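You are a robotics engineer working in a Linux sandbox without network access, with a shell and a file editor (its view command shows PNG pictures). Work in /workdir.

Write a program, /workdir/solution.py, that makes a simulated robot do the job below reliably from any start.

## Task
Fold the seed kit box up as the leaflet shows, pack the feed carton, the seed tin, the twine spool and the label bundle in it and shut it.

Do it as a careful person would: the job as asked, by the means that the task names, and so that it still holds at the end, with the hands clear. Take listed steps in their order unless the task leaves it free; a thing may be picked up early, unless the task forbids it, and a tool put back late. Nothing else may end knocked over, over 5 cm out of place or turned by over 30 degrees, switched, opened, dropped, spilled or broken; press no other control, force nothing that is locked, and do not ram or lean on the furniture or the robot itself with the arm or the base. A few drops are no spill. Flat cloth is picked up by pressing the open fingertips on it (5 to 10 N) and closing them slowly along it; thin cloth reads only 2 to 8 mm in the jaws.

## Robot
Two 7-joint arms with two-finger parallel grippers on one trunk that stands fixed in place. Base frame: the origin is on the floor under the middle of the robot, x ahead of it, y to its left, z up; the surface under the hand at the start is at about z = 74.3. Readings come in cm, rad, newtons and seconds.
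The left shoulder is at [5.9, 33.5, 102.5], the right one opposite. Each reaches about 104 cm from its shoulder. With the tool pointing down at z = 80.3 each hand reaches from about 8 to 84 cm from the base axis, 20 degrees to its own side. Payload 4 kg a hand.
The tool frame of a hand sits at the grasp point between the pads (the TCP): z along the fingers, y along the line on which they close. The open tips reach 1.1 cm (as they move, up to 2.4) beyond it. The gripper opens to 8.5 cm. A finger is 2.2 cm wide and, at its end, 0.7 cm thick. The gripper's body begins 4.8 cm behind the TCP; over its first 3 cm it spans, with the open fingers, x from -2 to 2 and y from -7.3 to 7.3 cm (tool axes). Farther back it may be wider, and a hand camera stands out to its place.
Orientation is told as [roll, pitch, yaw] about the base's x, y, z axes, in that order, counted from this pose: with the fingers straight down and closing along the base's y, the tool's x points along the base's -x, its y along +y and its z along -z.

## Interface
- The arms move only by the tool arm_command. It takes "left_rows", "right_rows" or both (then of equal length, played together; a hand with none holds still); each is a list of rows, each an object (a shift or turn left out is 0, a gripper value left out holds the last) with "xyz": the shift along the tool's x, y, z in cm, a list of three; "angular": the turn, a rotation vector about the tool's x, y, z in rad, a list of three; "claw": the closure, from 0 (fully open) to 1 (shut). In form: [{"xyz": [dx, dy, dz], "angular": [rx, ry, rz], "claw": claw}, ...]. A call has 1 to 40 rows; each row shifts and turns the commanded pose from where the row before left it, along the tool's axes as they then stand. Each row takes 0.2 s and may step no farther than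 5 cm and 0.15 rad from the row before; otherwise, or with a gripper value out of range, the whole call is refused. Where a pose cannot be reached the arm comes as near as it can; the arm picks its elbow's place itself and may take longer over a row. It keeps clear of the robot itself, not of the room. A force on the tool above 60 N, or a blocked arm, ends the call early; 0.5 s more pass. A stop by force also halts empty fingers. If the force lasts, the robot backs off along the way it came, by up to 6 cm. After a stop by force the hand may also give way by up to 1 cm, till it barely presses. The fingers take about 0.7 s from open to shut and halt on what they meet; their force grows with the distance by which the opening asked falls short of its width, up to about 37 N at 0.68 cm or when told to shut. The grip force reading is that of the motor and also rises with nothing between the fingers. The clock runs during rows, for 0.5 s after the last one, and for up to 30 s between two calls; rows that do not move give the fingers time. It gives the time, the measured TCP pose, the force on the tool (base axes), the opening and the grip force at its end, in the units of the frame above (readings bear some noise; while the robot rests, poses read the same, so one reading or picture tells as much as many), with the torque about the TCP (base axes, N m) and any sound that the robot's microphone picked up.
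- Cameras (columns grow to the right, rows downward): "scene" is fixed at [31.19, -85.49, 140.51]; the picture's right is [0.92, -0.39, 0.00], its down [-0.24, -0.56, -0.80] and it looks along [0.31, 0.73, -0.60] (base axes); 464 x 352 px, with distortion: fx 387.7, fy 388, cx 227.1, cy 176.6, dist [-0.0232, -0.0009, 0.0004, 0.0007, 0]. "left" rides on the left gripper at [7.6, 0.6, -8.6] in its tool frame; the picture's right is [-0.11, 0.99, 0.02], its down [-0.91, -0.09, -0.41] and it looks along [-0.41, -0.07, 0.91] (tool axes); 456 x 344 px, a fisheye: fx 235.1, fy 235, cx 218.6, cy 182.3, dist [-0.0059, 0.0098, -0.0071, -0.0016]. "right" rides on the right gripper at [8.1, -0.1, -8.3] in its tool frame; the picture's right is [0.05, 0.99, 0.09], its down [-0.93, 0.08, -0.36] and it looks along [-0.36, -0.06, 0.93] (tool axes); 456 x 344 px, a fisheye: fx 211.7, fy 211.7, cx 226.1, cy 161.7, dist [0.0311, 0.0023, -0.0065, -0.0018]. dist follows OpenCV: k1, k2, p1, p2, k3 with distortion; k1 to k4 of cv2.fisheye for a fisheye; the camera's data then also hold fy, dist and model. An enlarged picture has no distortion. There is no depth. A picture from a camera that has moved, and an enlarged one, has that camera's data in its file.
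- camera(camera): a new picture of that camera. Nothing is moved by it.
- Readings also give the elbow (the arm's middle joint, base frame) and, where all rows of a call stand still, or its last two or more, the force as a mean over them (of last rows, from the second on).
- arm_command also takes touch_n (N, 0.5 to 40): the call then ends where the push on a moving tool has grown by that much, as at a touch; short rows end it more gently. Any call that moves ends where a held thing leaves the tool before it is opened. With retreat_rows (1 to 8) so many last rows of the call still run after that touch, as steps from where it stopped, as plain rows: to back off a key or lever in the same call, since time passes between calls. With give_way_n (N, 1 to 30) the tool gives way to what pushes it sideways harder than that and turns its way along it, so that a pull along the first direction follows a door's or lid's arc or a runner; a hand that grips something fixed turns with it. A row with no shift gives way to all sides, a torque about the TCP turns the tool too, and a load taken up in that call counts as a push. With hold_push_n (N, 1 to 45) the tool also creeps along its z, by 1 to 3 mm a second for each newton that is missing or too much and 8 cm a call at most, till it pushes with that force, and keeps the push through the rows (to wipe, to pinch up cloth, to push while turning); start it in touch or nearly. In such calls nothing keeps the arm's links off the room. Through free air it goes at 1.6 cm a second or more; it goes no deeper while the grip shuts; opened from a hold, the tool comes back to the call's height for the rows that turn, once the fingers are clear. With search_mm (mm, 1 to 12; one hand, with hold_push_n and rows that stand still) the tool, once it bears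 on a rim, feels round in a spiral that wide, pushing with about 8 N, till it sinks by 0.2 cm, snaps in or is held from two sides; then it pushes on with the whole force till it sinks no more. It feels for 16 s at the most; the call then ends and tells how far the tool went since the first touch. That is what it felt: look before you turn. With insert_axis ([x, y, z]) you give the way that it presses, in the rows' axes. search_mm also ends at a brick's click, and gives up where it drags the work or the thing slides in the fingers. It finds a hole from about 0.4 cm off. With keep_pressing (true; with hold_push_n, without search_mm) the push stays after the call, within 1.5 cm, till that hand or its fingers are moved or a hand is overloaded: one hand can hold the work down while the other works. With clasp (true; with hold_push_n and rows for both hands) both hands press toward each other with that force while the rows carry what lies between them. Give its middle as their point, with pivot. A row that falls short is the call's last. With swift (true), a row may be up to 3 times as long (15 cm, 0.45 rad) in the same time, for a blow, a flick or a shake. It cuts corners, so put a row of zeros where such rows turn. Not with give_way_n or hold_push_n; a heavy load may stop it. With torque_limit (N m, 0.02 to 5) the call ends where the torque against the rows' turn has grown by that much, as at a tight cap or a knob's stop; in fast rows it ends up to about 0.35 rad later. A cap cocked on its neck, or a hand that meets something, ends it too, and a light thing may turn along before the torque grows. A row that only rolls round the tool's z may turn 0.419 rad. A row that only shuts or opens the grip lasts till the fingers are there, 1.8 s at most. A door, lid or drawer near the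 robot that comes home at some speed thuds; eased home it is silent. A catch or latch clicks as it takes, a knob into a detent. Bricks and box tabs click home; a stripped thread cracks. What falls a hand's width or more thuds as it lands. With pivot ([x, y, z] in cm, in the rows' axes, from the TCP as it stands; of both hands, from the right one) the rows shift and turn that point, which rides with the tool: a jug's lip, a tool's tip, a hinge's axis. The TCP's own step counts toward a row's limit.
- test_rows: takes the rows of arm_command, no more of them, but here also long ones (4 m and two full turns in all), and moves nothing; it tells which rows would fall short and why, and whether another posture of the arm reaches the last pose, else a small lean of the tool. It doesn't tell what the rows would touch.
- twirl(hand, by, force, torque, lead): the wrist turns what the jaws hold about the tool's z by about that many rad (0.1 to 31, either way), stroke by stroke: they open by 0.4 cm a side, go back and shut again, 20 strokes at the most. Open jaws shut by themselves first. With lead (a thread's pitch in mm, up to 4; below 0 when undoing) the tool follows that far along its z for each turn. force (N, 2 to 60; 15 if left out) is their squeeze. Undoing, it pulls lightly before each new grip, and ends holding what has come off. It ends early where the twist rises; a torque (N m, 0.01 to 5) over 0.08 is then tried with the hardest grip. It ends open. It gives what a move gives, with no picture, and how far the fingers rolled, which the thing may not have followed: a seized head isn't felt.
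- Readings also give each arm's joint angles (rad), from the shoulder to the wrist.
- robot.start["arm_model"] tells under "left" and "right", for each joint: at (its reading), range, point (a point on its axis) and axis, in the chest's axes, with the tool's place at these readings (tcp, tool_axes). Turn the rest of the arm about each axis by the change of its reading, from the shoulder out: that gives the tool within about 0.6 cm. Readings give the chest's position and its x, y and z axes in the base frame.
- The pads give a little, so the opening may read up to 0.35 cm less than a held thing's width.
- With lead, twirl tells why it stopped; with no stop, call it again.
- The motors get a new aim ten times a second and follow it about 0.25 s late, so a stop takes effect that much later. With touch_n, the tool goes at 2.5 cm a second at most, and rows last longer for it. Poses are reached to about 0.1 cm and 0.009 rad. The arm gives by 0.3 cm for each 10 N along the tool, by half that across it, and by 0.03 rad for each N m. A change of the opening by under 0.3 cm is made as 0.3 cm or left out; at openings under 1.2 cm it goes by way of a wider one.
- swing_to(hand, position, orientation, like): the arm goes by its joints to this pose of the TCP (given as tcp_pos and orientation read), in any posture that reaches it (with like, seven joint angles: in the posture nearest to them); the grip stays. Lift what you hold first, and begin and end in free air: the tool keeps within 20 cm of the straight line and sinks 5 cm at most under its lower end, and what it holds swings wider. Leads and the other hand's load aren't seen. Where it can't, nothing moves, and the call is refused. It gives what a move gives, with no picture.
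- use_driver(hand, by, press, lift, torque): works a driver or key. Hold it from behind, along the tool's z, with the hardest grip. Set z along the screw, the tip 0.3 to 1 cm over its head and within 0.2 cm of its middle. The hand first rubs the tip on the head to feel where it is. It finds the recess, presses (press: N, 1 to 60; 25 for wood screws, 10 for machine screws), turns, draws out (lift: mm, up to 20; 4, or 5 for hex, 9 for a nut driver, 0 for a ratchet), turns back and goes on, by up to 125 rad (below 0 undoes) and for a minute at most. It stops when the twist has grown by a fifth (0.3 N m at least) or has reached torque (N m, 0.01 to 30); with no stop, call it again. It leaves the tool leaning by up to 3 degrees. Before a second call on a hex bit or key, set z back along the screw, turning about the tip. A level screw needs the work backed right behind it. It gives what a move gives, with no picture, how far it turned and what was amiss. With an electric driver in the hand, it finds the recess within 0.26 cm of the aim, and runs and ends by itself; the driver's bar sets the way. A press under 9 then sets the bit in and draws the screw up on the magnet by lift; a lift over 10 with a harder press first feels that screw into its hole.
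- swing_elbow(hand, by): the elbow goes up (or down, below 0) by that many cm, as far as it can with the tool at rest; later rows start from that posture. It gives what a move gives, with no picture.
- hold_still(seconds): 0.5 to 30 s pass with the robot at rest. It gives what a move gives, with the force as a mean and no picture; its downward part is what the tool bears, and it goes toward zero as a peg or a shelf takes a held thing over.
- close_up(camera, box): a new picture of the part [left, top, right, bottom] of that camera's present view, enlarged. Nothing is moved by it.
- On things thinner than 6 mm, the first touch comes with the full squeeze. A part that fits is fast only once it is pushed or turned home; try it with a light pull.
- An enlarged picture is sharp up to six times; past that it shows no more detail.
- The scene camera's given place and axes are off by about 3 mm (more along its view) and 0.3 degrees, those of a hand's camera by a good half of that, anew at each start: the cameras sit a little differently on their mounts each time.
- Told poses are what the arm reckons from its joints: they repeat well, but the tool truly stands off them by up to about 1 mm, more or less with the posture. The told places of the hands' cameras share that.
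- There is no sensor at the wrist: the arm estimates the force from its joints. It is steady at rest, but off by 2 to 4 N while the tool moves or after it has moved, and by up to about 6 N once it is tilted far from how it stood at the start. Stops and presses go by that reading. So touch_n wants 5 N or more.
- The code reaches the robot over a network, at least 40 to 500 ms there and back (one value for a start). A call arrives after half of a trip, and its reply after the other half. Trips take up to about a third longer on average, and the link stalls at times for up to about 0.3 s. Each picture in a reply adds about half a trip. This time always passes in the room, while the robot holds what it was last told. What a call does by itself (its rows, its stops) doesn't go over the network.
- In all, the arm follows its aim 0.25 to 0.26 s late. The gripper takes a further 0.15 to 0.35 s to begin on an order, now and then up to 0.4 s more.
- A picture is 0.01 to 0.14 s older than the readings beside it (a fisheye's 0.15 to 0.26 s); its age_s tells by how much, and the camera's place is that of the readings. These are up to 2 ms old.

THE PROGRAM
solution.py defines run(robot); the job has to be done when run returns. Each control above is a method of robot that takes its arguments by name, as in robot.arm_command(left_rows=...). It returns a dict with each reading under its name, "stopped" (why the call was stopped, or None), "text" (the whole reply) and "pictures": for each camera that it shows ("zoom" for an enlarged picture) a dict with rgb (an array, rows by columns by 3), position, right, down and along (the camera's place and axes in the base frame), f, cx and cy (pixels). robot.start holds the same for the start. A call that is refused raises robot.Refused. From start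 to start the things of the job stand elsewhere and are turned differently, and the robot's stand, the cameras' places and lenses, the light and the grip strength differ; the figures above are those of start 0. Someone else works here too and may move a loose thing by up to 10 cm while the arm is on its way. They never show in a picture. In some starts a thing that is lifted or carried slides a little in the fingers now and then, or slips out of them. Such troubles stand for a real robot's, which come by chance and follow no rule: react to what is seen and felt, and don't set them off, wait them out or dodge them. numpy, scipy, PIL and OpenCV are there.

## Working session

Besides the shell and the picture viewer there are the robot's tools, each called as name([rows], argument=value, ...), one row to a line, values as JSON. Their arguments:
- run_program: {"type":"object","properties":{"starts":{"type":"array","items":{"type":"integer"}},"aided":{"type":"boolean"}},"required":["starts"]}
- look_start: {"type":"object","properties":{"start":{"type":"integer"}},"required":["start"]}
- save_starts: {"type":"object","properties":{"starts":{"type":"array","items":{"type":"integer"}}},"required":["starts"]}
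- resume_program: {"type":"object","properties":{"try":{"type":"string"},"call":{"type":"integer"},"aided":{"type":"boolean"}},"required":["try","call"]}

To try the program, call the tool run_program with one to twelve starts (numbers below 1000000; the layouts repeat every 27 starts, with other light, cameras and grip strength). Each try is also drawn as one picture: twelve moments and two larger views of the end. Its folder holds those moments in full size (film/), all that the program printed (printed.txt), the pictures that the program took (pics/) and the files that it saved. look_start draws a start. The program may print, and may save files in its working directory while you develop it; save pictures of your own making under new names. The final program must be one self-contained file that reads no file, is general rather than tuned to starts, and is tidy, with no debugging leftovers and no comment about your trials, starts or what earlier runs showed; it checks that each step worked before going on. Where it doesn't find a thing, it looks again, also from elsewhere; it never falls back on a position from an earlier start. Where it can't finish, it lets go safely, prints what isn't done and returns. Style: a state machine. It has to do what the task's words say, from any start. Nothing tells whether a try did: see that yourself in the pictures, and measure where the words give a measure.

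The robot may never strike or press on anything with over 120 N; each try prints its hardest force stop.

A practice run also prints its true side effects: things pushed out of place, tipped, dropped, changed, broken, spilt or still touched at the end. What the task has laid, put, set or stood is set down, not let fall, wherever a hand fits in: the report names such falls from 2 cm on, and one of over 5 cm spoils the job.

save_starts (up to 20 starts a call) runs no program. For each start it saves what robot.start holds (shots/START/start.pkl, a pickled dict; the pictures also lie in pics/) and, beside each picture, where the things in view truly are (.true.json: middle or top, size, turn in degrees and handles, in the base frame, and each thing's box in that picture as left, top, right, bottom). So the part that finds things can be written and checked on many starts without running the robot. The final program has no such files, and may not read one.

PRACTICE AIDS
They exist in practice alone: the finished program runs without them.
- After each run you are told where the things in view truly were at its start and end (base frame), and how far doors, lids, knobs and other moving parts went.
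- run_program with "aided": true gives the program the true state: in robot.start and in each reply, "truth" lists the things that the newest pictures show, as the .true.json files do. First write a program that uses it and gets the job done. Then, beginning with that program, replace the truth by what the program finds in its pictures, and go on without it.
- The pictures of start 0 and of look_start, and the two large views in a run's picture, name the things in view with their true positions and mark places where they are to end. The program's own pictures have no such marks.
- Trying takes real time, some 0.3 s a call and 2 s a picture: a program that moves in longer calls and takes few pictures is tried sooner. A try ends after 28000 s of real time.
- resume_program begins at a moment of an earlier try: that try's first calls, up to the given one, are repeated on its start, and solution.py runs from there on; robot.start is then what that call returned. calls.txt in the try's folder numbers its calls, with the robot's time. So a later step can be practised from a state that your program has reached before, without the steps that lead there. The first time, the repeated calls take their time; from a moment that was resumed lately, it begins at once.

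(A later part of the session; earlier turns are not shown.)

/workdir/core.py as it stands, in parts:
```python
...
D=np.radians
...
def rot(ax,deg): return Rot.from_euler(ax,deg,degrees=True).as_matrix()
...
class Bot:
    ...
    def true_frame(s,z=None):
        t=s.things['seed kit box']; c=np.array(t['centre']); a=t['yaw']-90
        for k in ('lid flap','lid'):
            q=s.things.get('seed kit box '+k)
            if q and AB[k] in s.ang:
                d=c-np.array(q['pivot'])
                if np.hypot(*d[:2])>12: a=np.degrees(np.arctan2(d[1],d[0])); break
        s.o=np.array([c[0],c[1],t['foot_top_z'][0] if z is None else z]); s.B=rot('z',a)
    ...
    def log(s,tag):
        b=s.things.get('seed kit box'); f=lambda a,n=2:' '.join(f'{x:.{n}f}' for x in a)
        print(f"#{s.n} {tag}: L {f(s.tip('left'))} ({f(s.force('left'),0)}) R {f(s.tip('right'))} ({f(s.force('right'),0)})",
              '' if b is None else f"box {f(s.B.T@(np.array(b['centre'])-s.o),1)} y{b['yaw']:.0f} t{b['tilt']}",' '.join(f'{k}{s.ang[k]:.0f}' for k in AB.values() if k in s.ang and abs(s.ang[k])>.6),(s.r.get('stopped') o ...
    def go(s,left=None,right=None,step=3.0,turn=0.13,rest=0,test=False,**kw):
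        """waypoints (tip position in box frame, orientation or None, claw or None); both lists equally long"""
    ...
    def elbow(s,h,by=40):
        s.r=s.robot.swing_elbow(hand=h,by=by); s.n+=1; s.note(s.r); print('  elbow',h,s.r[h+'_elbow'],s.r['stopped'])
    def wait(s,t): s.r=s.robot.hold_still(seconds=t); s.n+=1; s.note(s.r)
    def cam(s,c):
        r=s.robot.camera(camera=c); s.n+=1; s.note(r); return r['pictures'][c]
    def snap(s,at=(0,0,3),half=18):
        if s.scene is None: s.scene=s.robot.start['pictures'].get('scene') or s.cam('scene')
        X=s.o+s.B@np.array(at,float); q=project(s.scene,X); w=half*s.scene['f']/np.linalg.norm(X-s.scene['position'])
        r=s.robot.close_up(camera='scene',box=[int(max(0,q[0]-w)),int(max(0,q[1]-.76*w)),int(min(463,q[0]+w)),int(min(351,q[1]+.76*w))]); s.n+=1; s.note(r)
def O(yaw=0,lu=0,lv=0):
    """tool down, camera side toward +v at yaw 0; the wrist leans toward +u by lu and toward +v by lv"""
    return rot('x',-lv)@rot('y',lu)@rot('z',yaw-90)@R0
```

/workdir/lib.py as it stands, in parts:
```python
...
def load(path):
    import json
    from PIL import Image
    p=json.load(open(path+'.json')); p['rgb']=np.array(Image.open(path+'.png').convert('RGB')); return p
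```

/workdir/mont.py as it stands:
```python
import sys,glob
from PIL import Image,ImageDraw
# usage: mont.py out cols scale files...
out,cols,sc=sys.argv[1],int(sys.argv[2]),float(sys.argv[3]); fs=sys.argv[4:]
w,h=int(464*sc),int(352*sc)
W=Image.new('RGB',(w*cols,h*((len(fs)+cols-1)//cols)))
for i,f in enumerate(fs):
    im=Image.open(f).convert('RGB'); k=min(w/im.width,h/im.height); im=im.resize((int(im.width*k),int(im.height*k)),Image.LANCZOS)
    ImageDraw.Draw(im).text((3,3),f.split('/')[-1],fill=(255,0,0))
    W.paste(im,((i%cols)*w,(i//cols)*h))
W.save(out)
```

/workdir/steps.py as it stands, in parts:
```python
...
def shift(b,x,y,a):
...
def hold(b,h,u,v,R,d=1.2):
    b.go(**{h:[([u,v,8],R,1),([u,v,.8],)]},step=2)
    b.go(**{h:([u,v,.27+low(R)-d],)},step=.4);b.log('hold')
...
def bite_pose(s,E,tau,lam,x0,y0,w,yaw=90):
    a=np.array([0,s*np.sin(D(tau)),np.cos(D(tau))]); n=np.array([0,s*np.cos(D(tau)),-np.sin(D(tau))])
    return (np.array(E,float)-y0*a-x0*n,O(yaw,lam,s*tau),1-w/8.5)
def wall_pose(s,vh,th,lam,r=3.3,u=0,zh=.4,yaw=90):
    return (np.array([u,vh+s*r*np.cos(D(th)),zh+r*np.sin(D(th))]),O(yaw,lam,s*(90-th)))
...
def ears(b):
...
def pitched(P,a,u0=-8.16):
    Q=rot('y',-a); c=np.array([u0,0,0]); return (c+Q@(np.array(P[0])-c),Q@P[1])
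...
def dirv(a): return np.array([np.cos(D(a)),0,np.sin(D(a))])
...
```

resume_program(try="034_start17", call=82, aided=true)

```text
start 17: the program ran to its end; ended at 294 s after 15 calls; force stops 0; side effects: none; picture: runs/036_start17/film.png
truly, at the start (base frame, cm): seed kit box middle [60.4, 3.7, 74.1], turned 163.0 degrees; feed carton middle [70.6, 27.3, 75.0], turned 174.0 degrees; seed kit box inside top [60.4, 3.5, 74.3], turned 163.0 degrees; seed tin middle [48.3, 33.0, 75.0], turned 90.0 degrees; twine spool middle [72.2, -20.5, 74.9], turned 4.0 degrees; label bundle middle [47.0, -36.2, 74.8], turned 128.0 degrees; seed kit box lid flap middle [51.3, -25.9, 74.1], turned to 0.0 degrees (shut 90.0, open 0.0); seed kit box lid middle [54.2, -16.5, 74.1], turned to 0.0 degrees (shut 90.0, open 0.0); seed kit box right lid wing middle [43.4, -13.5, 74.1], turned to 0.0 degrees (shut 90.0, open 0.0); seed kit box right front ear middle [51.8, 17.6, 74.1], turned to -0.0 degrees (shut 90.0, open 0.0); seed kit box left lid wing middle [64.9, -20.1, 74.1], turned to 0.0 degrees (shut 90.0, open 0.0); seed kit box back wall middle [57.2, -6.7, 74.1], turned to -0.0 degrees (shut 90.0, open 0.0); seed kit box right side middle [48.6, 7.3, 74.1], turned to 0.0 degrees (shut 90.0, open 0.0); seed kit box inner wall middle [65.3, 19.7, 74.1], turned to -0.0 degrees (shut 90.0, open 0.0); seed kit box wall top middle [64.5, 16.9, 74.1], turned to -0.0 degrees (shut 90.0, open 0.0); seed kit box front wall middle [63.6, 14.0, 74.1], turned to -0.0 degrees (shut 90.0, open 0.0)
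truly, at the end (base frame, cm): seed kit box middle [52.2, 2.6, 74.1], turned -180.0 degrees; feed carton middle [70.6, 27.3, 75.0], turned 174.0 degrees; seed kit box inside top [52.2, 2.4, 74.3], turned -180.0 degrees; seed tin middle [48.3, 33.0, 75.0], turned 90.0 degrees; twine spool middle [72.2, -20.5, 74.9], turned 4.0 degrees; label bundle middle [47.0, -36.2, 74.8], turned 128.0 degrees; seed kit box right side middle [42.5, 2.6, 76.8], turned to 89.3 degrees (shut 90.0, open 0.0); seed kit box right front ear middle [45.5, 10.4, 76.8], turned to 89.6 degrees (shut 90.0, open 0.0); seed kit box wall top middle [52.2, 10.5, 79.4], turned to 90.1 degrees (shut 90.0, open 0.0); seed kit box inner wall middle [52.2, 10.1, 76.8], turned to 89.1 degrees (shut 90.0, open 0.0); seed kit box front wall middle [52.2, 10.8, 76.8], turned to 89.5 degrees (shut 90.0, open 0.0); seed kit box right back ear middle [45.5, -5.6, 76.8], turned to 82.5 degrees (shut 90.0, open 0.0); seed kit box back wall middle [52.2, -8.2, 74.1], turned to -0.1 degrees (shut 90.0, open 0.0); seed kit box left side middle [61.9, 2.6, 76.8], turned to 89.3 degrees (shut 90.0, open 0.0); seed kit box left back ear middle [59.0, -5.6, 76.8], turned to 82.3 degrees (shut 90.0, open 0.0); seed kit box lid middle [52.2, -18.5, 74.1], turned to 0.1 degrees (shut 90.0, open 0.0)
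truly, parts that move: seed kit box lid flap turns from 90 (shut) to 0 (open) degrees: 0 at the start, 0 to 0 on the way, 0 at the end; seed kit box lid turns from 90 (shut) to 0 (open) degrees: 0 at the start, 0 to 0.1 on the way, 0.1 at the end; seed kit box right lid wing turns from 90 (shut) to 0 (open) degrees: 0 at the start, 0 to 0.2 on the way, 0.2 at the end; seed kit box right front ear turns from 90 (shut) to 0 (open) degrees: -0 at the start, -0 to 89.6 on the way, 89.6 at the end; seed kit box left lid wing turns from 90 (shut) to 0 (open) degrees: 0 at the start, 0 to 0.1 on the way, 0.1 at the end; seed kit box back wall turns from 90 (shut) to 0 (open) degrees: -0 at the start, -0.1 to -0 on the way, -0.1 at the end; seed kit box right side turns from 90 (shut) to 0 (open) degrees: 0 at the start, 0 to 90 on the way, 89.3 at the end; seed kit box inner wall turns from 90 (shut) to 0 (open) degrees: -0 at the start, -0 to 108.5 on the way, 89.1 at the end
#2 shut: L 3.92 -2.68 2.64 (2 -1 -0) R 7.26 5.03 2.36 (-1 -1 2) box -0.6 -0.2 0.1 y180 t0 Ls88 Rs88 Lbe82 Rbe82 F90 T72 I108 
0.91
#3 off: L 7.88 -2.96 8.85 (1 -0 2) R 7.27 5.06 2.37 (-1 -1 3) box -0.5 -0.2 0.1 y180 t0 Ls88 Rs88 Lbe82 Rbe82 F90 T72 I108 
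#5 off: L 7.87 -2.97 8.83 (1 -0 2) R 0.07 19.97 14.09 (-0 -1 -1) box -0.5 -0.2 0.1 y-180 t0 Ls88 Rs88 Lbe82 Rbe82 F90 T76 I103 
{'name': 'seed kit box', 'centre': [52.2, 2.6, 74.1], 'size': [19.3, 16.3, 0.3], 'yaw': -180.0, 'tilt': 0, 'foot_top_z': [74.0, 74.3]}
{'name': 'seed kit box inner wall', 'centre': [52.2, 10.1, 77.0], 'handles': [[52.2, 10.0, 75.1]], 'moves': 'turns', 'axis': [1.0, 0.0, 0.0], 'pivot': [52.2, 10.1, 79.6], 'now': 102.7, 'shut_open': [90.0, 0.0]}
{'name': 'seed kit box wall top', 'centre': [52.2, 10.5, 79.5], 'moves': 'turns', 'axis': [1.0, 0.0, 0.0], 'pivot': [52.2, 10.8, 79.4], 'now': 76.3, 'shut_open': [90.0, 0.0]}
  TEXT 7 heard: click, click
#7 press: L 7.50 -0.09 5.62 (1 -1 5) R 0.65 20.19 14.07 (0 -2 -2) box 0.0 0.0 0.1 y-180 t0 Ls89 Rs89 Lbe82 Rbe82 F90 T80 I99 
#8 press: L 7.50 -0.09 5.61 (2 0 9) R 0.65 20.20 14.07 (0 -2 -2) box 0.0 0.0 0.1 y-180 t0 Ls89 Rs89 Lbe82 Rbe82 F90 T80 I99 
#9 press: L 7.45 -0.09 5.59 (1 2 15) R 0.65 20.21 14.08 (0 -2 -2) box 0.0 0.0 0.1 y-180 t0 Ls89 Rs89 Lbe82 Rbe82 F90 T81 I98 
#10 press: L 7.40 -0.08 5.53 (2 4 21) R 0.64 20.22 14.08 (0 -2 -2) box 0.0 0.0 0.1 y-180 t0 Ls89 Rs89 Lbe82 Rbe82 F90 T86 I93 
#11 press: L 7.40 -0.09 5.49 (2 5 27) R 0.64 20.23 14.09 (0 -2 -2) box 0.0 0.0 0.1 y-180 t0 Ls89 Rs89 Lbe82 Rbe82 F90 T90 I89 
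#12 off: L 7.48 -0.05 8.77 (-0 -1 -0) R 0.65 20.19 14.07 (0 -2 -2) box 0.0 0.0 0.1 y-180 t0 Ls89 Rs89 Lbe82 Rbe82 F90 T90 I89 
#13 look: L 3.22 4.98 5.77 (0 -1 -2) R 0.65 20.18 14.07 (-0 -1 -2) box 0.0 0.0 0.1 y-180 t0 Ls89 Rs89 Lbe82 Rbe82 F90 T90 I89
```

```bash
cd /workdir
cat > exp.py <<'E'
def main(b):
    b.true_frame()
    c=b.things['seed kit box']['centre']
    shift(b,45,3,90);b.true_frame()
    P=bite_pose(1,[0,14.97,0],42,0,1.6,2.3,8.5)
    b.go(left=[(P[0]+[4,0,10],P[1],0),(P[0]+[0,0,9],),P])
    hold(b,'right',-3,-1,O(-180,-25),.6)
    b.go(left=(None,None,1-3.2/8.5),rest=3)
    b.go(left=wall_pose(1,9.65,48,0,2.6,zh=.2),step=.5)
    b.go(left=(None,None,1),rest=3)
    b.go(right=[([-3,-1,8],),([-20,0,12],)])
    b.go(left=[wall_pose(1,9.65,th,0,2.6) for th in np.linspace(50,134,8)],step=1);b.wait(9);b.log('over')
    b.go(left=[wall_pose(1,9.65,th,0,2.6) for th in np.linspace(130,100,6)],step=1)
    b.go(left=(None,None,.3),rest=2);b.go(left=wall_pose(1,9.65,90,0,r=11));b.wait(2);b.log('rel')
E
cat core.py steps.py exp.py > solution.py
```

```text
(no output)
```

run_program(starts=[3,13,44,0], aided=true)

```text
start 3: the program ran to its end; ended at 58 s after 19 calls; force stops 0; side effects: kit box hangs over the edge; picture: runs/037_start3/film.png
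truly, at the start (base frame, cm): seed kit box middle [60.1, -9.2, 75.0], turned 137.0 degrees; feed carton middle [67.7, 28.9, 75.9], turned 22.0 degrees; seed kit box inside top [59.9, -9.3, 75.2], turned 137.0 degrees; seed tin middle [56.1, -43.8, 75.9], turned -30.0 degrees; twine spool middle [53.4, 20.6, 75.9], turned 114.0 degrees; label bundle middle [75.3, -34.7, 75.7], turned -149.0 degrees; seed kit box lid middle [45.6, -24.6, 75.0], turned to -0.0 degrees (shut 90.0, open 0.0); seed kit box back wall middle [52.6, -17.1, 75.0], turned to -0.0 degrees (shut 90.0, open 0.0); seed kit box left lid wing middle [53.5, -32.5, 75.0], turned to 0.0 degrees (shut 90.0, open 0.0); seed kit box lid flap middle [38.8, -31.7, 75.0], turned to 0.0 degrees (shut 90.0, open 0.0); seed kit box right front ear middle [58.5, 7.1, 75.0], turned to -0.0 degrees (shut 90.0, open 0.0); seed kit box left back ear middle [61.6, -25.4, 75.0], turned to 0.0 degrees (shut 90.0, open 0.0); seed kit box right lid wing middle [37.1, -17.1, 75.0], turned to 0.0 degrees (shut 90.0, open 0.0); seed kit box right back ear middle [43.7, -8.6, 75.0], turned to 0.0 degrees (shut 90.0, open 0.0); seed kit box right side middle [51.1, -0.7, 75.0], turned to 0.0 degrees (shut 90.0, open 0.0); seed kit box left side middle [69.0, -17.6, 75.0], turned to 0.0 degrees (shut 90.0, open 0.0)
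truly, at the end (base frame, cm): seed kit box middle [46.1, 2.3, 75.0], turned -179.0 degrees; feed carton middle [67.7, 28.9, 75.9], turned 22.0 degrees; seed kit box inside top [46.1, 2.1, 75.2], turned -179.0 degrees; seed tin middle [56.1, -43.8, 75.9], turned -30.0 degrees; twine spool middle [52.3, 24.7, 75.9], turned 74.0 degrees; label bundle middle [75.3, -34.7, 75.7], turned -149.0 degrees; seed kit box right side middle [35.9, 2.2, 77.6], turned to 78.9 degrees (shut 90.0, open 0.0); seed kit box lid middle [46.3, -18.8, 75.0], turned to 0.0 degrees (shut 90.0, open 0.0); seed kit box right back ear middle [36.1, -8.6, 77.6], turned to 0.0 degrees (shut 90.0, open 0.0); seed kit box right front ear middle [35.8, 13.0, 77.6], turned to -0.4 degrees (shut 90.0, open 0.0); seed kit box lid flap middle [46.4, -28.7, 75.0], turned to -0.0 degrees (shut 90.0, open 0.0); seed kit box back wall middle [46.2, -8.5, 75.0], turned to -0.0 degrees (shut 90.0, open 0.0); seed kit box left lid wing middle [57.6, -19.0, 75.1], turned to 0.8 degrees (shut 90.0, open 0.0); seed kit box right lid wing middle [35.1, -19.3, 75.0], turned to -1.2 degrees (shut 90.0, open 0.0); seed kit box front wall middle [46.0, 13.1, 75.0], turned to 0.3 degrees (shut 90.0, open 0.0); seed kit box left back ear middle [58.5, -8.3, 75.1], turned to 0.6 degrees (shut 90.0, open 0.0)
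truly, parts that move: seed kit box lid turns from 90 (shut) to 0 (open) degrees: -0 at the start, -0.1 to 0.1 on the way, 0 at the end; seed kit box back wall turns from 90 (shut) to 0 (open) degrees: -0 at the start, -0.1 to -0 on the way, -0 at the end; seed kit box left lid wing turns from 90 (shut) to 0 (open) degrees: 0 at the start, -0.2 to 0.8 on the way, 0.8 at the end; seed kit box lid flap turns from 90 (shut) to 0 (open) degrees: 0 at the start, 0 to 0 on the way, -0 at the end; seed kit box right front ear turns from 90 (shut) to 0 (open) degrees: -0 at the start, -0.4 to -0 on the way, -0.4 at the end; seed kit box left back ear turns from 90 (shut) to 0 (open) degrees: 0 at the start, -0.1 to 0.7 on the way, 0.6 at the end; seed kit box right lid wing turns from 90 (shut) to 0 (open) degrees: 0 at the start, -1.2 to 0 on the way, -1.2 at the end; seed kit box right back ear turns from 90 (shut) to 0 (open) degrees: 0 at the start, 0 to 0.3 on the way, 0 at the end
#3 notch: L -15.02 12.63 -0.03 (-0 1 2) R -14.88 -12.30 -0.04 (-2 -2 4) box -0.1 0.1 0.1 y137 t0  
#4 moved: L -14.98 12.66 -0.15 (1 -1 -1) R -14.83 -12.28 -0.06 (-3 1 3) box -0.2 -0.2 0.1 y-180 t0 Rw-1 
#6 off: L -6.01 6.98 8.04 (2 0 -0) R -15.43 -13.60 7.99 (0 1 0) box -0.7 -1.1 0.1 y-179 t0 Lbe1 Lw1 Rw-1 
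#9 hold: L -0.05 12.26 -0.63 (-0 2 1) R -3.04 -1.01 0.31 (-4 3 10) box 0.0 0.0 0.1 y-179 t0 Lbe1 
#15 over: L -0.01 7.87 2.39 (0 -2 -1) R -20.10 0.05 11.99 (-2 1 -1) box 0.1 0.4 0.1 y-179 t0 Rs134 Lw1 Rw-1 
#19 rel: L -0.00 9.66 11.40 (-1 -1 0) R -20.09 0.06 12.00 (-2 1 -1) box 0.0 0.0 0.1 y-179 t0 Rs79 Lw1 Rw-1

start 13: the program ran to its end; ended at 59 s after 19 calls; force stops 0; side effects: none; picture: runs/037_start13/film.png
truly, at the start (base frame, cm): seed kit box middle [54.6, -5.1, 75.0], turned 148.0 degrees; feed carton middle [49.8, 19.5, 75.9], turned -133.0 degrees; seed kit box inside top [54.5, -5.2, 75.2], turned 148.0 degrees; seed tin middle [69.0, 30.1, 75.8], turned -47.0 degrees; twine spool middle [57.8, -40.8, 75.9], turned -77.0 degrees; label bundle middle [61.4, -54.4, 75.7], turned -123.0 degrees; seed kit box lid middle [43.3, -22.9, 75.0], turned to 0.0 degrees (shut 90.0, open 0.0); seed kit box right front ear middle [49.9, 10.6, 75.0], turned to -0.0 degrees (shut 90.0, open 0.0); seed kit box right side middle [44.1, 1.5, 75.0], turned to 0.0 degrees (shut 90.0, open 0.0); seed kit box right lid wing middle [33.6, -17.2, 75.0], turned to 0.0 degrees (shut 90.0, open 0.0); seed kit box lid flap middle [38.0, -31.3, 75.0], turned to 0.0 degrees (shut 90.0, open 0.0); seed kit box back wall middle [48.8, -14.2, 75.0], turned to -0.0 degrees (shut 90.0, open 0.0); seed kit box right back ear middle [38.4, -7.6, 75.0], turned to 0.0 degrees (shut 90.0, open 0.0); seed kit box left lid wing middle [52.6, -29.2, 75.0], turned to 0.0 degrees (shut 90.0, open 0.0); seed kit box front wall middle [60.3, 4.1, 75.0], turned to -0.0 degrees (shut 90.0, open 0.0); seed kit box wall top middle [61.9, 6.6, 75.0], turned to -0.0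 degrees (shut 90.0, open 0.0)
truly, at the end (base frame, cm): seed kit box middle [45.6, 2.9, 75.0], turned 179.0 degrees; feed carton middle [42.4, 25.5, 75.9], turned -177.0 degrees; seed kit box inside top [45.6, 2.8, 75.2], turned 179.0 degrees; seed tin middle [69.0, 30.1, 75.8], turned -47.0 degrees; twine spool middle [57.8, -40.8, 75.9], turned -77.0 degrees; label bundle middle [61.4, -54.4, 75.7], turned -123.0 degrees; seed kit box right side middle [35.4, 3.2, 77.6], turned to 78.9 degrees (shut 90.0, open 0.0); seed kit box lid middle [45.1, -18.2, 75.0], turned to -0.0 degrees (shut 90.0, open 0.0); seed kit box right back ear middle [35.2, -7.6, 77.6], turned to -0.0 degrees (shut 90.0, open 0.0); seed kit box right front ear middle [35.7, 13.9, 77.6], turned to -0.1 degrees (shut 90.0, open 0.0); seed kit box lid flap middle [44.9, -28.0, 75.0], turned to 0.0 degrees (shut 90.0, open 0.0); seed kit box back wall middle [45.4, -7.9, 75.0], turned to 0.0 degrees (shut 90.0, open 0.0); seed kit box left lid wing middle [56.4, -18.8, 75.0], turned to 0.2 degrees (shut 90.0, open 0.0); seed kit box right lid wing middle [33.9, -18.3, 75.0], turned to -0.1 degrees (shut 90.0, open 0.0); seed kit box front wall middle [45.8, 13.8, 75.0], turned to 0.1 degrees (shut 90.0, open 0.0); seed kit box left back ear middle [57.7, -8.1, 75.0], turned to 0.2 degrees (shut 90.0, open 0.0)
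truly, parts that move: seed kit box lid turns from 90 (shut) to 0 (open) degrees: 0 at the start, -0.1 to 0 on the way, -0 at the end; seed kit box right front ear turns from 90 (shut) to 0 (open) degrees: -0 at the start, -0.1 to -0 on the way, -0.1 at the end; seed kit box right side turns from 90 (shut) to 0 (open) degrees: 0 at the start, 0 to 133.6 on the way, 78.9 at the end; seed kit box right lid wing turns from 90 (shut) to 0 (open) degrees: 0 at the start, -0.1 to 0 on the way, -0.1 at the end; seed kit box lid flap turns from 90 (shut) to 0 (open) degrees: 0 at the start, 0 to 0 on the way, 0 at the end; seed kit box back wall turns from 90 (shut) to 0 (open) degrees: -0 at the start, -0 to 0.1 on the way, 0 at the end; seed kit box right back ear turns from 90 (shut) to 0 (open) degrees: 0 at the start, 0 to 0 on the way, -0 at the end; seed kit box left lid wing turns from 90 (shut) to 0 (open) degrees: 0 at the start, 0 to 0.2 on the way, 0.2 at the end
#3 notch: L -15.04 12.67 -0.03 (-1 3 4) R -14.77 -12.34 -0.07 (-1 -3 3) box 0.0 0.0 0.1 y148 t0  
#4 moved: L -15.00 12.64 -0.15 (0 0 0) R -14.87 -12.29 -0.08 (-3 -0 4) box 0.0 -0.4 0.1 y179 t0  
#6 off: L -6.05 6.97 8.06 (1 -0 1) R -15.37 -13.58 8.01 (0 -1 -0) box 0.0 -0.6 0.1 y180 t0  
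#9 hold: L -0.09 12.23 -0.65 (0 1 5) R -2.97 -0.98 0.30 (-2 2 10) box 0.0 0.0 0.1 y180 t0  
#15 over: L -0.10 7.75 2.37 (-1 0 0) R -20.00 0.01 11.93 (1 -1 1) box -0.0 0.2 0.1 y179 t0 Rs134 
#19 rel: L -0.02 9.66 11.36 (-1 1 2) R -20.00 0.03 11.91 (1 -1 1) box -0.1 -0.0 0.1 y179 t0 Rs79

start 44: the program ran to its end; ended at 57 s after 19 calls; force stops 0; side effects: kit box hangs over the edge; picture: runs/037_start44/film.png
truly, at the start (base frame, cm): seed kit box middle [60.4, 3.7, 74.1], turned 163.0 degrees; feed carton middle [70.6, 27.3, 75.0], turned 174.0 degrees; seed kit box inside top [60.4, 3.5, 74.3], turned 163.0 degrees; seed tin middle [48.3, 33.0, 75.0], turned 90.0 degrees; twine spool middle [72.2, -20.5, 74.9], turned 4.0 degrees; label bundle middle [47.0, -36.2, 74.8], turned 128.0 degrees; seed kit box right front ear middle [51.8, 17.6, 74.1], turned to -0.0 degrees (shut 90.0, open 0.0); seed kit box right side middle [48.6, 7.3, 74.1], turned to 0.0 degrees (shut 90.0, open 0.0); seed kit box inner wall middle [65.3, 19.7, 74.1], turned to -0.0 degrees (shut 90.0, open 0.0); seed kit box wall top middle [64.5, 16.9, 74.1], turned to -0.0 degrees (shut 90.0, open 0.0); seed kit box front wall middle [63.6, 14.0, 74.1], turned to -0.0 degrees (shut 90.0, open 0.0); seed kit box lid flap middle [51.3, -25.9, 74.1], turned to 0.0 degrees (shut 90.0, open 0.0); seed kit box lid middle [54.2, -16.5, 74.1], turned to 0.0 degrees (shut 90.0, open 0.0); seed kit box right lid wing middle [43.4, -13.5, 74.1], turned to 0.0 degrees (shut 90.0, open 0.0); seed kit box left lid wing middle [64.9, -20.1, 74.1], turned to 0.0 degrees (shut 90.0, open 0.0); seed kit box back wall middle [57.2, -6.7, 74.1], turned to -0.0 degrees (shut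 90.0, open 0.0)
truly, at the end (base frame, cm): seed kit box middle [44.2, 2.9, 74.1], turned 180.0 degrees; feed carton middle [70.6, 27.3, 75.0], turned 174.0 degrees; seed kit box inside top [44.2, 2.7, 74.3], turned 180.0 degrees; seed tin middle [48.3, 33.0, 75.0], turned 90.0 degrees; twine spool middle [72.2, -20.5, 74.9], turned 4.0 degrees; label bundle middle [47.0, -36.2, 74.8], turned 128.0 degrees; seed kit box right side middle [34.1, 3.0, 76.7], turned to 78.8 degrees (shut 90.0, open 0.0); seed kit box lid middle [44.1, -18.2, 74.1], turned to 0.0 degrees (shut 90.0, open 0.0); seed kit box right back ear middle [34.0, -7.8, 76.7], turned to -0.1 degrees (shut 90.0, open 0.0); seed kit box right front ear middle [34.1, 13.7, 76.7], turned to -0.1 degrees (shut 90.0, open 0.0); seed kit box lid flap middle [44.0, -28.1, 74.1], turned to -0.0 degrees (shut 90.0, open 0.0); seed kit box back wall middle [44.1, -7.9, 74.1], turned to -0.0 degrees (shut 90.0, open 0.0); seed kit box left lid wing middle [55.3, -18.6, 74.1], turned to 0.2 degrees (shut 90.0, open 0.0); seed kit box right lid wing middle [32.8, -18.5, 74.1], turned to -0.7 degrees (shut 90.0, open 0.0); seed kit box front wall middle [44.3, 13.7, 74.1], turned to 0.1 degrees (shut 90.0, open 0.0); seed kit box left back ear middle [56.4, -7.9, 74.1], turned to 0.2 degrees (shut 90.0, open 0.0)
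truly, parts that move: seed kit box right front ear turns from 90 (shut) to 0 (open) degrees: -0 at the start, -0.1 to -0 on the way, -0.1 at the end; seed kit box right side turns from 90 (shut) to 0 (open) degrees: 0 at the start, -0.1 to 133.4 on the way, 78.8 at the end; seed kit box inner wall turns from 90 (shut) to 0 (open) degrees: -0 at the start, -0 to -0 on the way, -0 at the end; seed kit box wall top turns from 90 (shut) to 0 (open) degrees: -0 at the start, -0 to -0 on the way, 0 at the end; seed kit box front wall turns from 90 (shut) to 0 (open) degrees: -0 at the start, -0 to 0.2 on the way, 0.1 at the end; seed kit box lid flap turns from 90 (shut) to 0 (open) degrees: 0 at the start, 0 to 0 on the way, -0 at the end; seed kit box lid turns from 90 (shut) to 0 (open) degrees: 0 at the start, -0.2 to 0 on the way, 0 at the end; seed kit box right lid wing turns from 90 (shut) to 0 (open) degrees: 0 at the start, -0.8 to 0 on the way, -0.7 at the end
#3 notch: L -15.10 12.72 0.02 (-2 2 4) R -14.89 -12.44 -0.11 (-4 -3 4) box 0.0 0.0 0.1 y163 t0  
#4 moved: L -14.91 12.65 -0.22 (0 0 2) R -14.80 -12.44 -0.06 (-0 -3 5) box 0.2 -0.5 0.2 y178 t0 Rw-1 
#6 off: L -6.05 7.03 7.98 (-1 1 2) R -15.47 -13.67 7.97 (0 -0 -0) box -0.1 0.8 0.1 y-180 t0 Rw-1 
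#9 hold: L -0.01 12.24 -0.65 (0 0 1) R -3.01 -0.98 0.27 (-4 4 9) box 0.0 0.0 0.1 y-180 t0  
#15 over: L -0.09 7.77 2.37 (-1 -0 4) R -20.00 0.04 11.87 (-1 2 -1) box -0.1 0.3 0.1 y180 t0 Rs133 Rw-1 
#19 rel: L -0.03 9.68 11.40 (-0 2 2) R -20.01 0.04 11.87 (-1 1 -1) box 0.0 0.0 0.1 y180 t0 Rs79 Rw-1

start 0: the program ran to its end; ended at 61 s after 19 calls; force stops 0; side effects: kit box hangs over the edge; picture: runs/037_start0/film.png
truly, at the start (base frame, cm): seed kit box middle [60.5, -6.5, 74.4], turned 146.0 degrees; feed carton middle [52.5, 31.5, 75.3], turned -43.0 degrees; seed kit box inside top [60.4, -6.7, 74.6], turned 146.0 degrees; seed tin middle [56.7, 21.2, 75.2], turned 175.0 degrees; twine spool middle [71.7, -52.6, 75.4], turned 172.0 degrees; label bundle middle [72.0, -32.6, 75.1], turned -11.0 degrees; seed kit box left lid wing middle [58.0, -30.6, 74.4], turned to 0.0 degrees (shut 90.0, open 0.0); seed kit box lid middle [48.8, -24.1, 74.4], turned to 0.0 degrees (shut 90.0, open 0.0); seed kit box lid flap middle [43.4, -32.3, 74.4], turned to 0.0 degrees (shut 90.0, open 0.0); seed kit box left back ear middle [64.8, -22.3, 74.4], turned to 0.0 degrees (shut 90.0, open 0.0); seed kit box back wall middle [54.5, -15.6, 74.4], turned to -0.0 degrees (shut 90.0, open 0.0); seed kit box right front ear middle [56.2, 9.2, 74.4], turned to -0.0 degrees (shut 90.0, open 0.0); seed kit box right lid wing middle [39.3, -18.2, 74.4], turned to 0.0 degrees (shut 90.0, open 0.0); seed kit box right side middle [50.2, 0.3, 74.4], turned to 0.0 degrees (shut 90.0, open 0.0); seed kit box left side middle [70.8, -13.4, 74.4], turned to 0.0 degrees (shut 90.0, open 0.0); seed kit box right back ear middle [44.3, -8.7, 74.4], turned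 to 0.0 degrees (shut 90.0, open 0.0)
truly, at the end (base frame, cm): seed kit box middle [45.8, 3.3, 74.4], turned 179.0 degrees; feed carton middle [52.5, 31.5, 75.3], turned -43.0 degrees; seed kit box inside top [45.8, 3.2, 74.6], turned 179.0 degrees; seed tin middle [56.0, 25.1, 75.2], turned 148.0 degrees; twine spool middle [71.7, -52.6, 75.4], turned 172.0 degrees; label bundle middle [72.0, -32.6, 75.1], turned -11.0 degrees; seed kit box right side middle [35.6, 3.5, 77.0], turned to 78.8 degrees (shut 90.0, open 0.0); seed kit box lid middle [45.4, -17.8, 74.4], turned to 0.0 degrees (shut 90.0, open 0.0); seed kit box right back ear middle [35.4, -7.2, 77.0], turned to -0.0 degrees (shut 90.0, open 0.0); seed kit box right front ear middle [35.8, 14.3, 77.0], turned to -0.3 degrees (shut 90.0, open 0.0); seed kit box lid flap middle [45.2, -27.6, 74.4], turned to 0.0 degrees (shut 90.0, open 0.0); seed kit box back wall middle [45.6, -7.5, 74.4], turned to -0.0 degrees (shut 90.0, open 0.0); seed kit box left lid wing middle [56.6, -18.3, 74.4], turned to 0.2 degrees (shut 90.0, open 0.0); seed kit box right lid wing middle [34.1, -17.9, 74.4], turned to -0.3 degrees (shut 90.0, open 0.0); seed kit box front wall middle [45.9, 14.2, 74.4], turned to 0.2 degrees (shut 90.0, open 0.0); seed kit box left back ear middle [57.9, -7.6, 74.4], turned to 0.0 degrees (shut 90.0, open 0.0)
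truly, parts that move: seed kit box left lid wing turns from 90 (shut) to 0 (open) degrees: 0 at the start, 0 to 0.2 on the way, 0.2 at the end; seed kit box lid turns from 90 (shut) to 0 (open) degrees: 0 at the start, 0 to 0.1 on the way, 0 at the end; seed kit box lid flap turns from 90 (shut) to 0 (open) degrees: 0 at the start, 0 to 0 on the way, 0 at the end; seed kit box left back ear turns from 90 (shut) to 0 (open) degrees: 0 at the start, -0.1 to 0 on the way, 0 at the end; seed kit box back wall turns from 90 (shut) to 0 (open) degrees: -0 at the start, -0.1 to 0.1 on the way, -0 at the end; seed kit box right front ear turns from 90 (shut) to 0 (open) degrees: -0 at the start, -0.3 to -0 on the way, -0.3 at the end; seed kit box right lid wing turns from 90 (shut) to 0 (open) degrees: 0 at the start, -0.3 to 0 on the way, -0.3 at the end; seed kit box right side turns from 90 (shut) to 0 (open) degrees: 0 at the start, 0 to 133.4 on the way, 78.8 at the end
#3 notch: L -15.08 12.74 -0.01 (-0 4 7) R -14.82 -12.47 -0.02 (-2 -5 4) box 0.0 0.0 0.1 y146 t0  
#4 moved: L -14.90 12.67 -0.18 (1 -0 1) R -14.90 -12.49 -0.02 (-2 -2 3) box 0.2 -0.7 0.1 y178 t0  
#6 off: L -5.93 6.92 7.99 (2 -1 1) R -15.40 -13.66 7.96 (0 0 2) box 0.2 -0.7 0.1 y179 t0  
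#9 hold: L 0.06 12.25 -0.66 (-0 -2 2) R -2.93 -1.10 0.34 (-1 1 10) box 0.0 0.0 0.1 y179 t0  
#15 over: L 0.00 7.81 2.35 (-1 -1 1) R -19.98 0.01 11.94 (0 -1 -1) box 0.1 0.2 0.1 y179 t0 Rs133 
#19 rel: L 0.06 9.65 11.41 (2 -1 0) R -19.97 0.01 11.94 (1 -1 -1) box 0.1 -0.1 0.1 y179 t0 Rs79
```

```bash
cd /workdir
cat >> steps.py <<'E'
V=np.array([0,1.,0])
def aim(w,y,cam):
    z=-np.array(w,float)/np.linalg.norm(w); x=np.cross(y,z); x*=np.sign(x@cam)/np.linalg.norm(x)
    return np.column_stack([x,np.cross(z,x),z])
def lidf(B,L=0):
    return np.array([-8.16,0,.135])+5.31*dirv(180-B),dirv(180-B-L),dirv(90-B-L)
def lid_push(B,L,r,lean,gap=0,v=0):
    H,er,n=lidf(B,L); R=O(90,-lean)
    return (H+r*er+v*V-n*(.135+gap+1.05*abs(n@R[:,0])),R)
FW=([7.82,0,2.6],O(180))
def carry(b,x,y,a):
    b.o=np.array([x,y,b.o[2]]);b.B=rot('z',a);b.go(left=FW,step=.8,turn=.05)
def back_up(b):
    b.go(left=[([7.8,0,9],O(180),.6),FW],right=[([-25,10,16],None,1),([-42,0,16],O(90,-40))])
    b.go(left=(None,None,1),rest=4);print(b.r['left_grip_width'])
    b.go(left=[pitched(FW,-a,8.3) for a in (13,26,40)]);b.log('pitched')
    P=lambda p,B,r,lean,gap: (pitched(lid_push(B,0,r,lean+p,gap),-p,8.3))
    b.go(right=[P(40,0,22,70,7),P(40,0,13,72,2.5)]);b.log('under');b.snap((-10,0,10),30)
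    b.go(left=[pitched(FW,-a,8.3) for a in (30,20,10,0)],right=[P(a,54-1.35*a,13,70,0) for a in (30,20,10,0)],step=1.5);b.log('down')
    b.go(right=[lid_push(B,L,13,l) for B,L,l in ((66,0,60),(78,3,50),(90,6,40))],step=1.5);b.wait(8);b.log('up')
    b.go(right=[lid_push(70,0,13,55),lid_push(54,0,13,65,2),lid_push(54,0,22,55,4)],step=1.5);b.log('off')
def wing_pose(s,om,B=53,lam=58,up=0,c=1):
    H,er,n=lidf(B); ed=np.cos(D(om))*s*V+np.sin(D(om))*n; w=np.cos(D(lam))*ed+np.sin(D(lam))*er
    return (H+11.8*er+s*9.21*V+3.4*ed+up*w,aim(w,np.cross(er,ed),c*ed))
def wing(b,s,to=152,c=1):
    P=lambda om,up=0: wing_pose(s,om,up=up,c=c)
    b.go(right=[P(0,11)+(.4,),P(0)]);b.go(right=(None,None,1),rest=4);b.log(f"pinch {b.r['right_grip_width']} {b.r['right_joint angles']}")
    b.go(right=[P(a) for a in np.linspace(0,to,12)]);b.wait(9);b.log(f"over {b.r['right_joint angles']}");b.snap((-15,0,12),20)
    b.go(right=[P(a) for a in np.linspace(to,92,6)]);b.go(right=(None,None,.7),rest=2);b.go(right=P(90,11));b.log('wing')
E
cat > exp.py <<'E'
def main(b):
    b.cam('scene');b.true_frame()
    b.go(left=([3,5,12],))
    b.elbow('left');b.elbow('right')
    back_up(b)
    carry(b,50,3,82)
    b.go(right=[([-30,-5,30],O(-180,-25))])
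    wing(b,-1)
    carry(b,53,3,103)
    wing(b,1)
E
cat core.py steps.py exp.py > solution.py; tail -3 runs/036*/calls.txt
```

```text
95 293.0 s arm_command
96 293.3 s camera
97 293.6 s close_up
```

resume_program(try="036_start17", call=96, aided=true)

```text
start 17: the program ran to its end; ended at 340 s after 18 calls; force stops 0; side effects: kit box front is still touched; kit box inner is still touched; picture: runs/038_start17/film.png
truly, at the start (base frame, cm): seed kit box middle [60.4, 3.7, 74.1], turned 163.0 degrees; feed carton middle [70.6, 27.3, 75.0], turned 174.0 degrees; seed kit box inside top [60.4, 3.5, 74.3], turned 163.0 degrees; seed tin middle [48.3, 33.0, 75.0], turned 90.0 degrees; twine spool middle [72.2, -20.5, 74.9], turned 4.0 degrees; label bundle middle [47.0, -36.2, 74.8], turned 128.0 degrees; seed kit box lid flap middle [51.3, -25.9, 74.1], turned to 0.0 degrees (shut 90.0, open 0.0); seed kit box lid middle [54.2, -16.5, 74.1], turned to 0.0 degrees (shut 90.0, open 0.0); seed kit box right lid wing middle [43.4, -13.5, 74.1], turned to 0.0 degrees (shut 90.0, open 0.0); seed kit box right front ear middle [51.8, 17.6, 74.1], turned to -0.0 degrees (shut 90.0, open 0.0); seed kit box left lid wing middle [64.9, -20.1, 74.1], turned to 0.0 degrees (shut 90.0, open 0.0); seed kit box back wall middle [57.2, -6.7, 74.1], turned to -0.0 degrees (shut 90.0, open 0.0); seed kit box right side middle [48.6, 7.3, 74.1], turned to 0.0 degrees (shut 90.0, open 0.0); seed kit box inner wall middle [65.3, 19.7, 74.1], turned to -0.0 degrees (shut 90.0, open 0.0); seed kit box wall top middle [64.5, 16.9, 74.1], turned to -0.0 degrees (shut 90.0, open 0.0); seed kit box front wall middle [63.6, 14.0, 74.1], turned to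 -0.0 degrees (shut 90.0, open 0.0)
truly, at the end (base frame, cm): seed kit box middle [49.9, 3.0, 74.1], turned 172.0 degrees; feed carton middle [70.6, 27.3, 75.0], turned 174.0 degrees; seed kit box inside top [49.9, 2.8, 74.3], turned 172.0 degrees; seed tin middle [48.3, 33.0, 75.0], turned 90.0 degrees; twine spool middle [72.2, -20.5, 74.9], turned 4.0 degrees; label bundle middle [47.0, -36.2, 74.8], turned 128.0 degrees; seed kit box wall top middle [51.0, 10.7, 79.4], turned to 90.2 degrees (shut 90.0, open 0.0); seed kit box inner wall middle [51.0, 10.4, 76.8], turned to 90.3 degrees (shut 90.0, open 0.0); seed kit box right front ear middle [44.3, 11.7, 76.8], turned to 89.6 degrees (shut 90.0, open 0.0); seed kit box left side middle [59.5, 1.6, 76.8], turned to 89.2 degrees (shut 90.0, open 0.0); seed kit box right side middle [40.3, 4.3, 76.8], turned to 89.2 degrees (shut 90.0, open 0.0); seed kit box left back ear middle [55.5, -6.1, 76.8], turned to 82.7 degrees (shut 90.0, open 0.0); seed kit box right back ear middle [42.0, -4.2, 76.8], turned to 82.9 degrees (shut 90.0, open 0.0); seed kit box back wall middle [48.4, -7.7, 74.5], turned to 8.5 degrees (shut 90.0, open 0.0); seed kit box left lid wing middle [58.4, -16.8, 81.2], turned to 0.1 degrees (shut 90.0, open 0.0); seed kit box lid flap middle [46.5, -21.0, 88.7], turned to 0.1 degrees (shut 90.0, open 0.0)
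truly, parts that move: seed kit box lid flap turns from 90 (shut) to 0 (open) degrees: 0 at the start, 0 to 0.1 on the way, 0.1 at the end; seed kit box lid turns from 90 (shut) to 0 (open) degrees: 0 at the start, -1.1 to 88.5 on the way, 44.7 at the end; seed kit box right lid wing turns from 90 (shut) to 0 (open) degrees: 0 at the start, 0 to 0.2 on the way, 0.2 at the end; seed kit box right front ear turns from 90 (shut) to 0 (open) degrees: -0 at the start, -0 to 90 on the way, 89.6 at the end; seed kit box left lid wing turns from 90 (shut) to 0 (open) degrees: 0 at the start, 0 to 0.1 on the way, 0.1 at the end; seed kit box back wall turns from 90 (shut) to 0 (open) degrees: -0 at the start, -2.5 to 8.6 on the way, 8.5 at the end; seed kit box right side turns from 90 (shut) to 0 (open) degrees: 0 at the start, 0 to 90 on the way, 89.2 at the end; seed kit box inner wall turns from 90 (shut) to 0 (open) degrees: -0 at the start, -0 to 108.5 on the way, 90.3 at the end
  elbow left [27.02, 5.91, 126.9] None
  elbow right [3.59, -13.89, 139.89] None
0.96
#7 pitched: L 9.64 0.03 2.22 (-0 1 -0) R -41.97 0.05 16.02 (-1 1 -1) box 2.0 0.1 5.3 y180 t40 Ls89 Rs89 Rfe90 Lbe82 Rbe82 F90 T90 I90 B-2 
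#8 under: L 9.64 0.00 2.23 (1 0 -0) R -20.49 0.06 19.67 (-4 2 -2) box 2.0 0.0 5.3 y180 t40 Ls89 Rs89 Rfe90 F90 T90 I90 Lid-1 
#11 down: L 7.87 -0.04 2.67 (3 -0 3) R -19.68 0.09 14.46 (-3 1 -3) box -0.1 -0.0 0.4 y-180 t2 Ls89 Rs89 Rfe90 F90 T90 I90 Lid36 
#13 up: L 7.90 -0.05 2.64 (2 0 2) R -7.61 0.03 18.53 (-3 0 -1) box 0.0 0.0 0.1 y-180 t0 Ls89 Rs89 Rfe90 F90 T90 I90 Lid88 
#14 off: L 7.88 -0.04 2.64 (1 -0 2) R -28.35 0.04 19.28 (-0 1 -2) box 0.0 0.0 0.1 y-180 t0 Ls89 Rs89 Rfe90 Lbe83 Rbe83 F90 T90 I90 Lid45 
  TEXT 17 right hand out of reach, approached as far as the arm can: row 6 (row 6: joint 6 at its end (1 is at the shoulder); short by 2.9 cm and 0.087 rad)
#17 ABORT: L 7.83 0.03 2.65 (0 -0 4) R -24.99 -16.23 22.67 (-0 1 -2) box -0.0 0.1 0.1 y172 t0 Ls89 Rs89 Rfe90 Lbe83 Rbe83 F90 T90 I90 B8
```

```bash
cd /workdir && python3 mont.py v/m.png 3 1.1 $(ls runs/038*/film/* | sed -n '4,12p')
```

```text
(no output)
```

View /workdir/v/m.png

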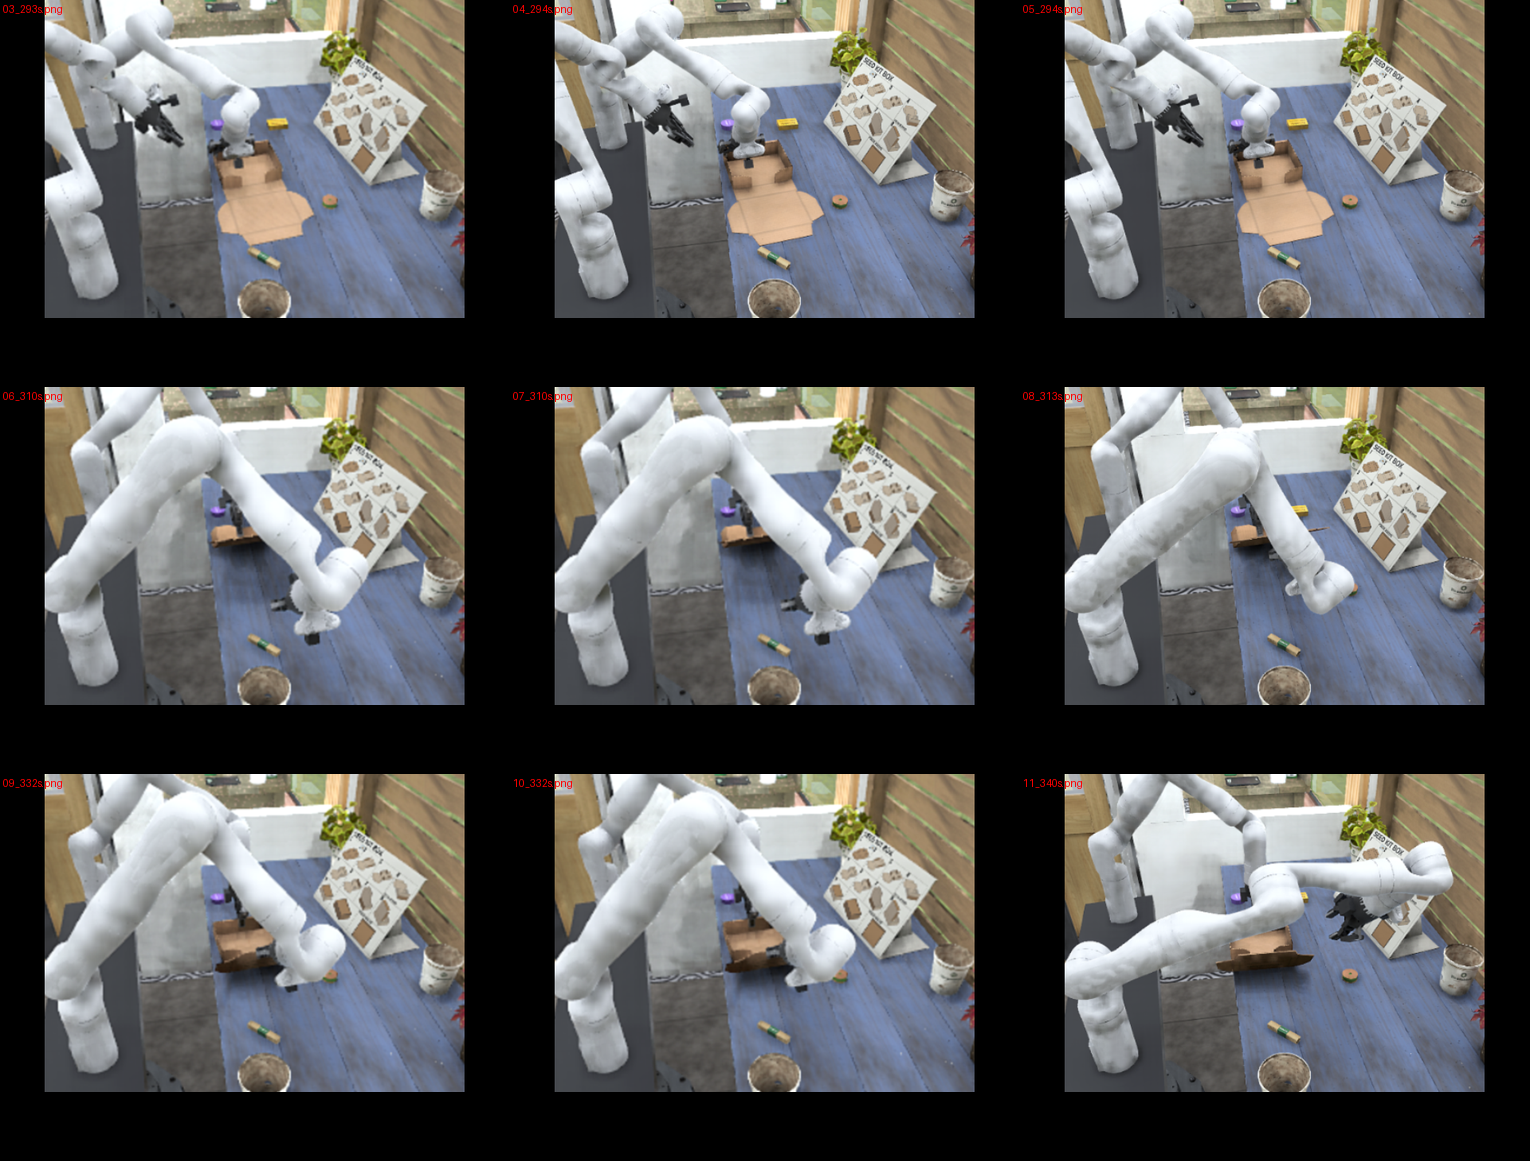

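```bash
cd /workdir && python3 - <<'E'
import pickle,numpy as np
s=pickle.load(open('shots/17/start.pkl','rb'))
np.set_printoptions(precision=3,suppress=True)
for h in ('left','right'):
    m=s['arm_model'][h]
    print(m if h=='right' else type(m))
E
```

```text
<class 'dict'>
{'at': [-0.38607, 0.52883, -1.05051, 1.39557, 0.45571, 1.47341, 2.49634], 'range': [[-3.05433, 3.05433], [-2.19911, 2.19911], [-3.05433, 3.05433], [0.03491, 2.53073], [-3.05433, 3.05433], [-2.04204, 2.04204], [-3.05433, 3.05433]], 'point': [[6.0, -33.0, -12.84], [5.8, -33.5, 0.0], [15.39, -38.09, 18.16], [24.9, -41.61, 36.61], [41.14, -28.65, 34.87], [49.55, -22.29, 33.85], [49.55, -22.27, 17.11]], 'axis': [[0.0, 0.0, 1.0], [0.3766, 0.9264, 0.0], [-0.4674, 0.19, -0.8634], [-0.5068, 0.7426, 0.4378], [-0.7947, -0.5993, 0.0965], [-0.6021, 0.7984, -0.0002], [-0.0007, -0.0003, 1.0]], 'slides': [False, False, False, False, False, False, False], 'tcp': [49.56, -22.26, 2.9], 'tool_axes': [[-1.0, -0.0008, -0.0007], [-0.0008, 1.0, 0.0003], [0.0007, 0.0003, -1.0]]}
```

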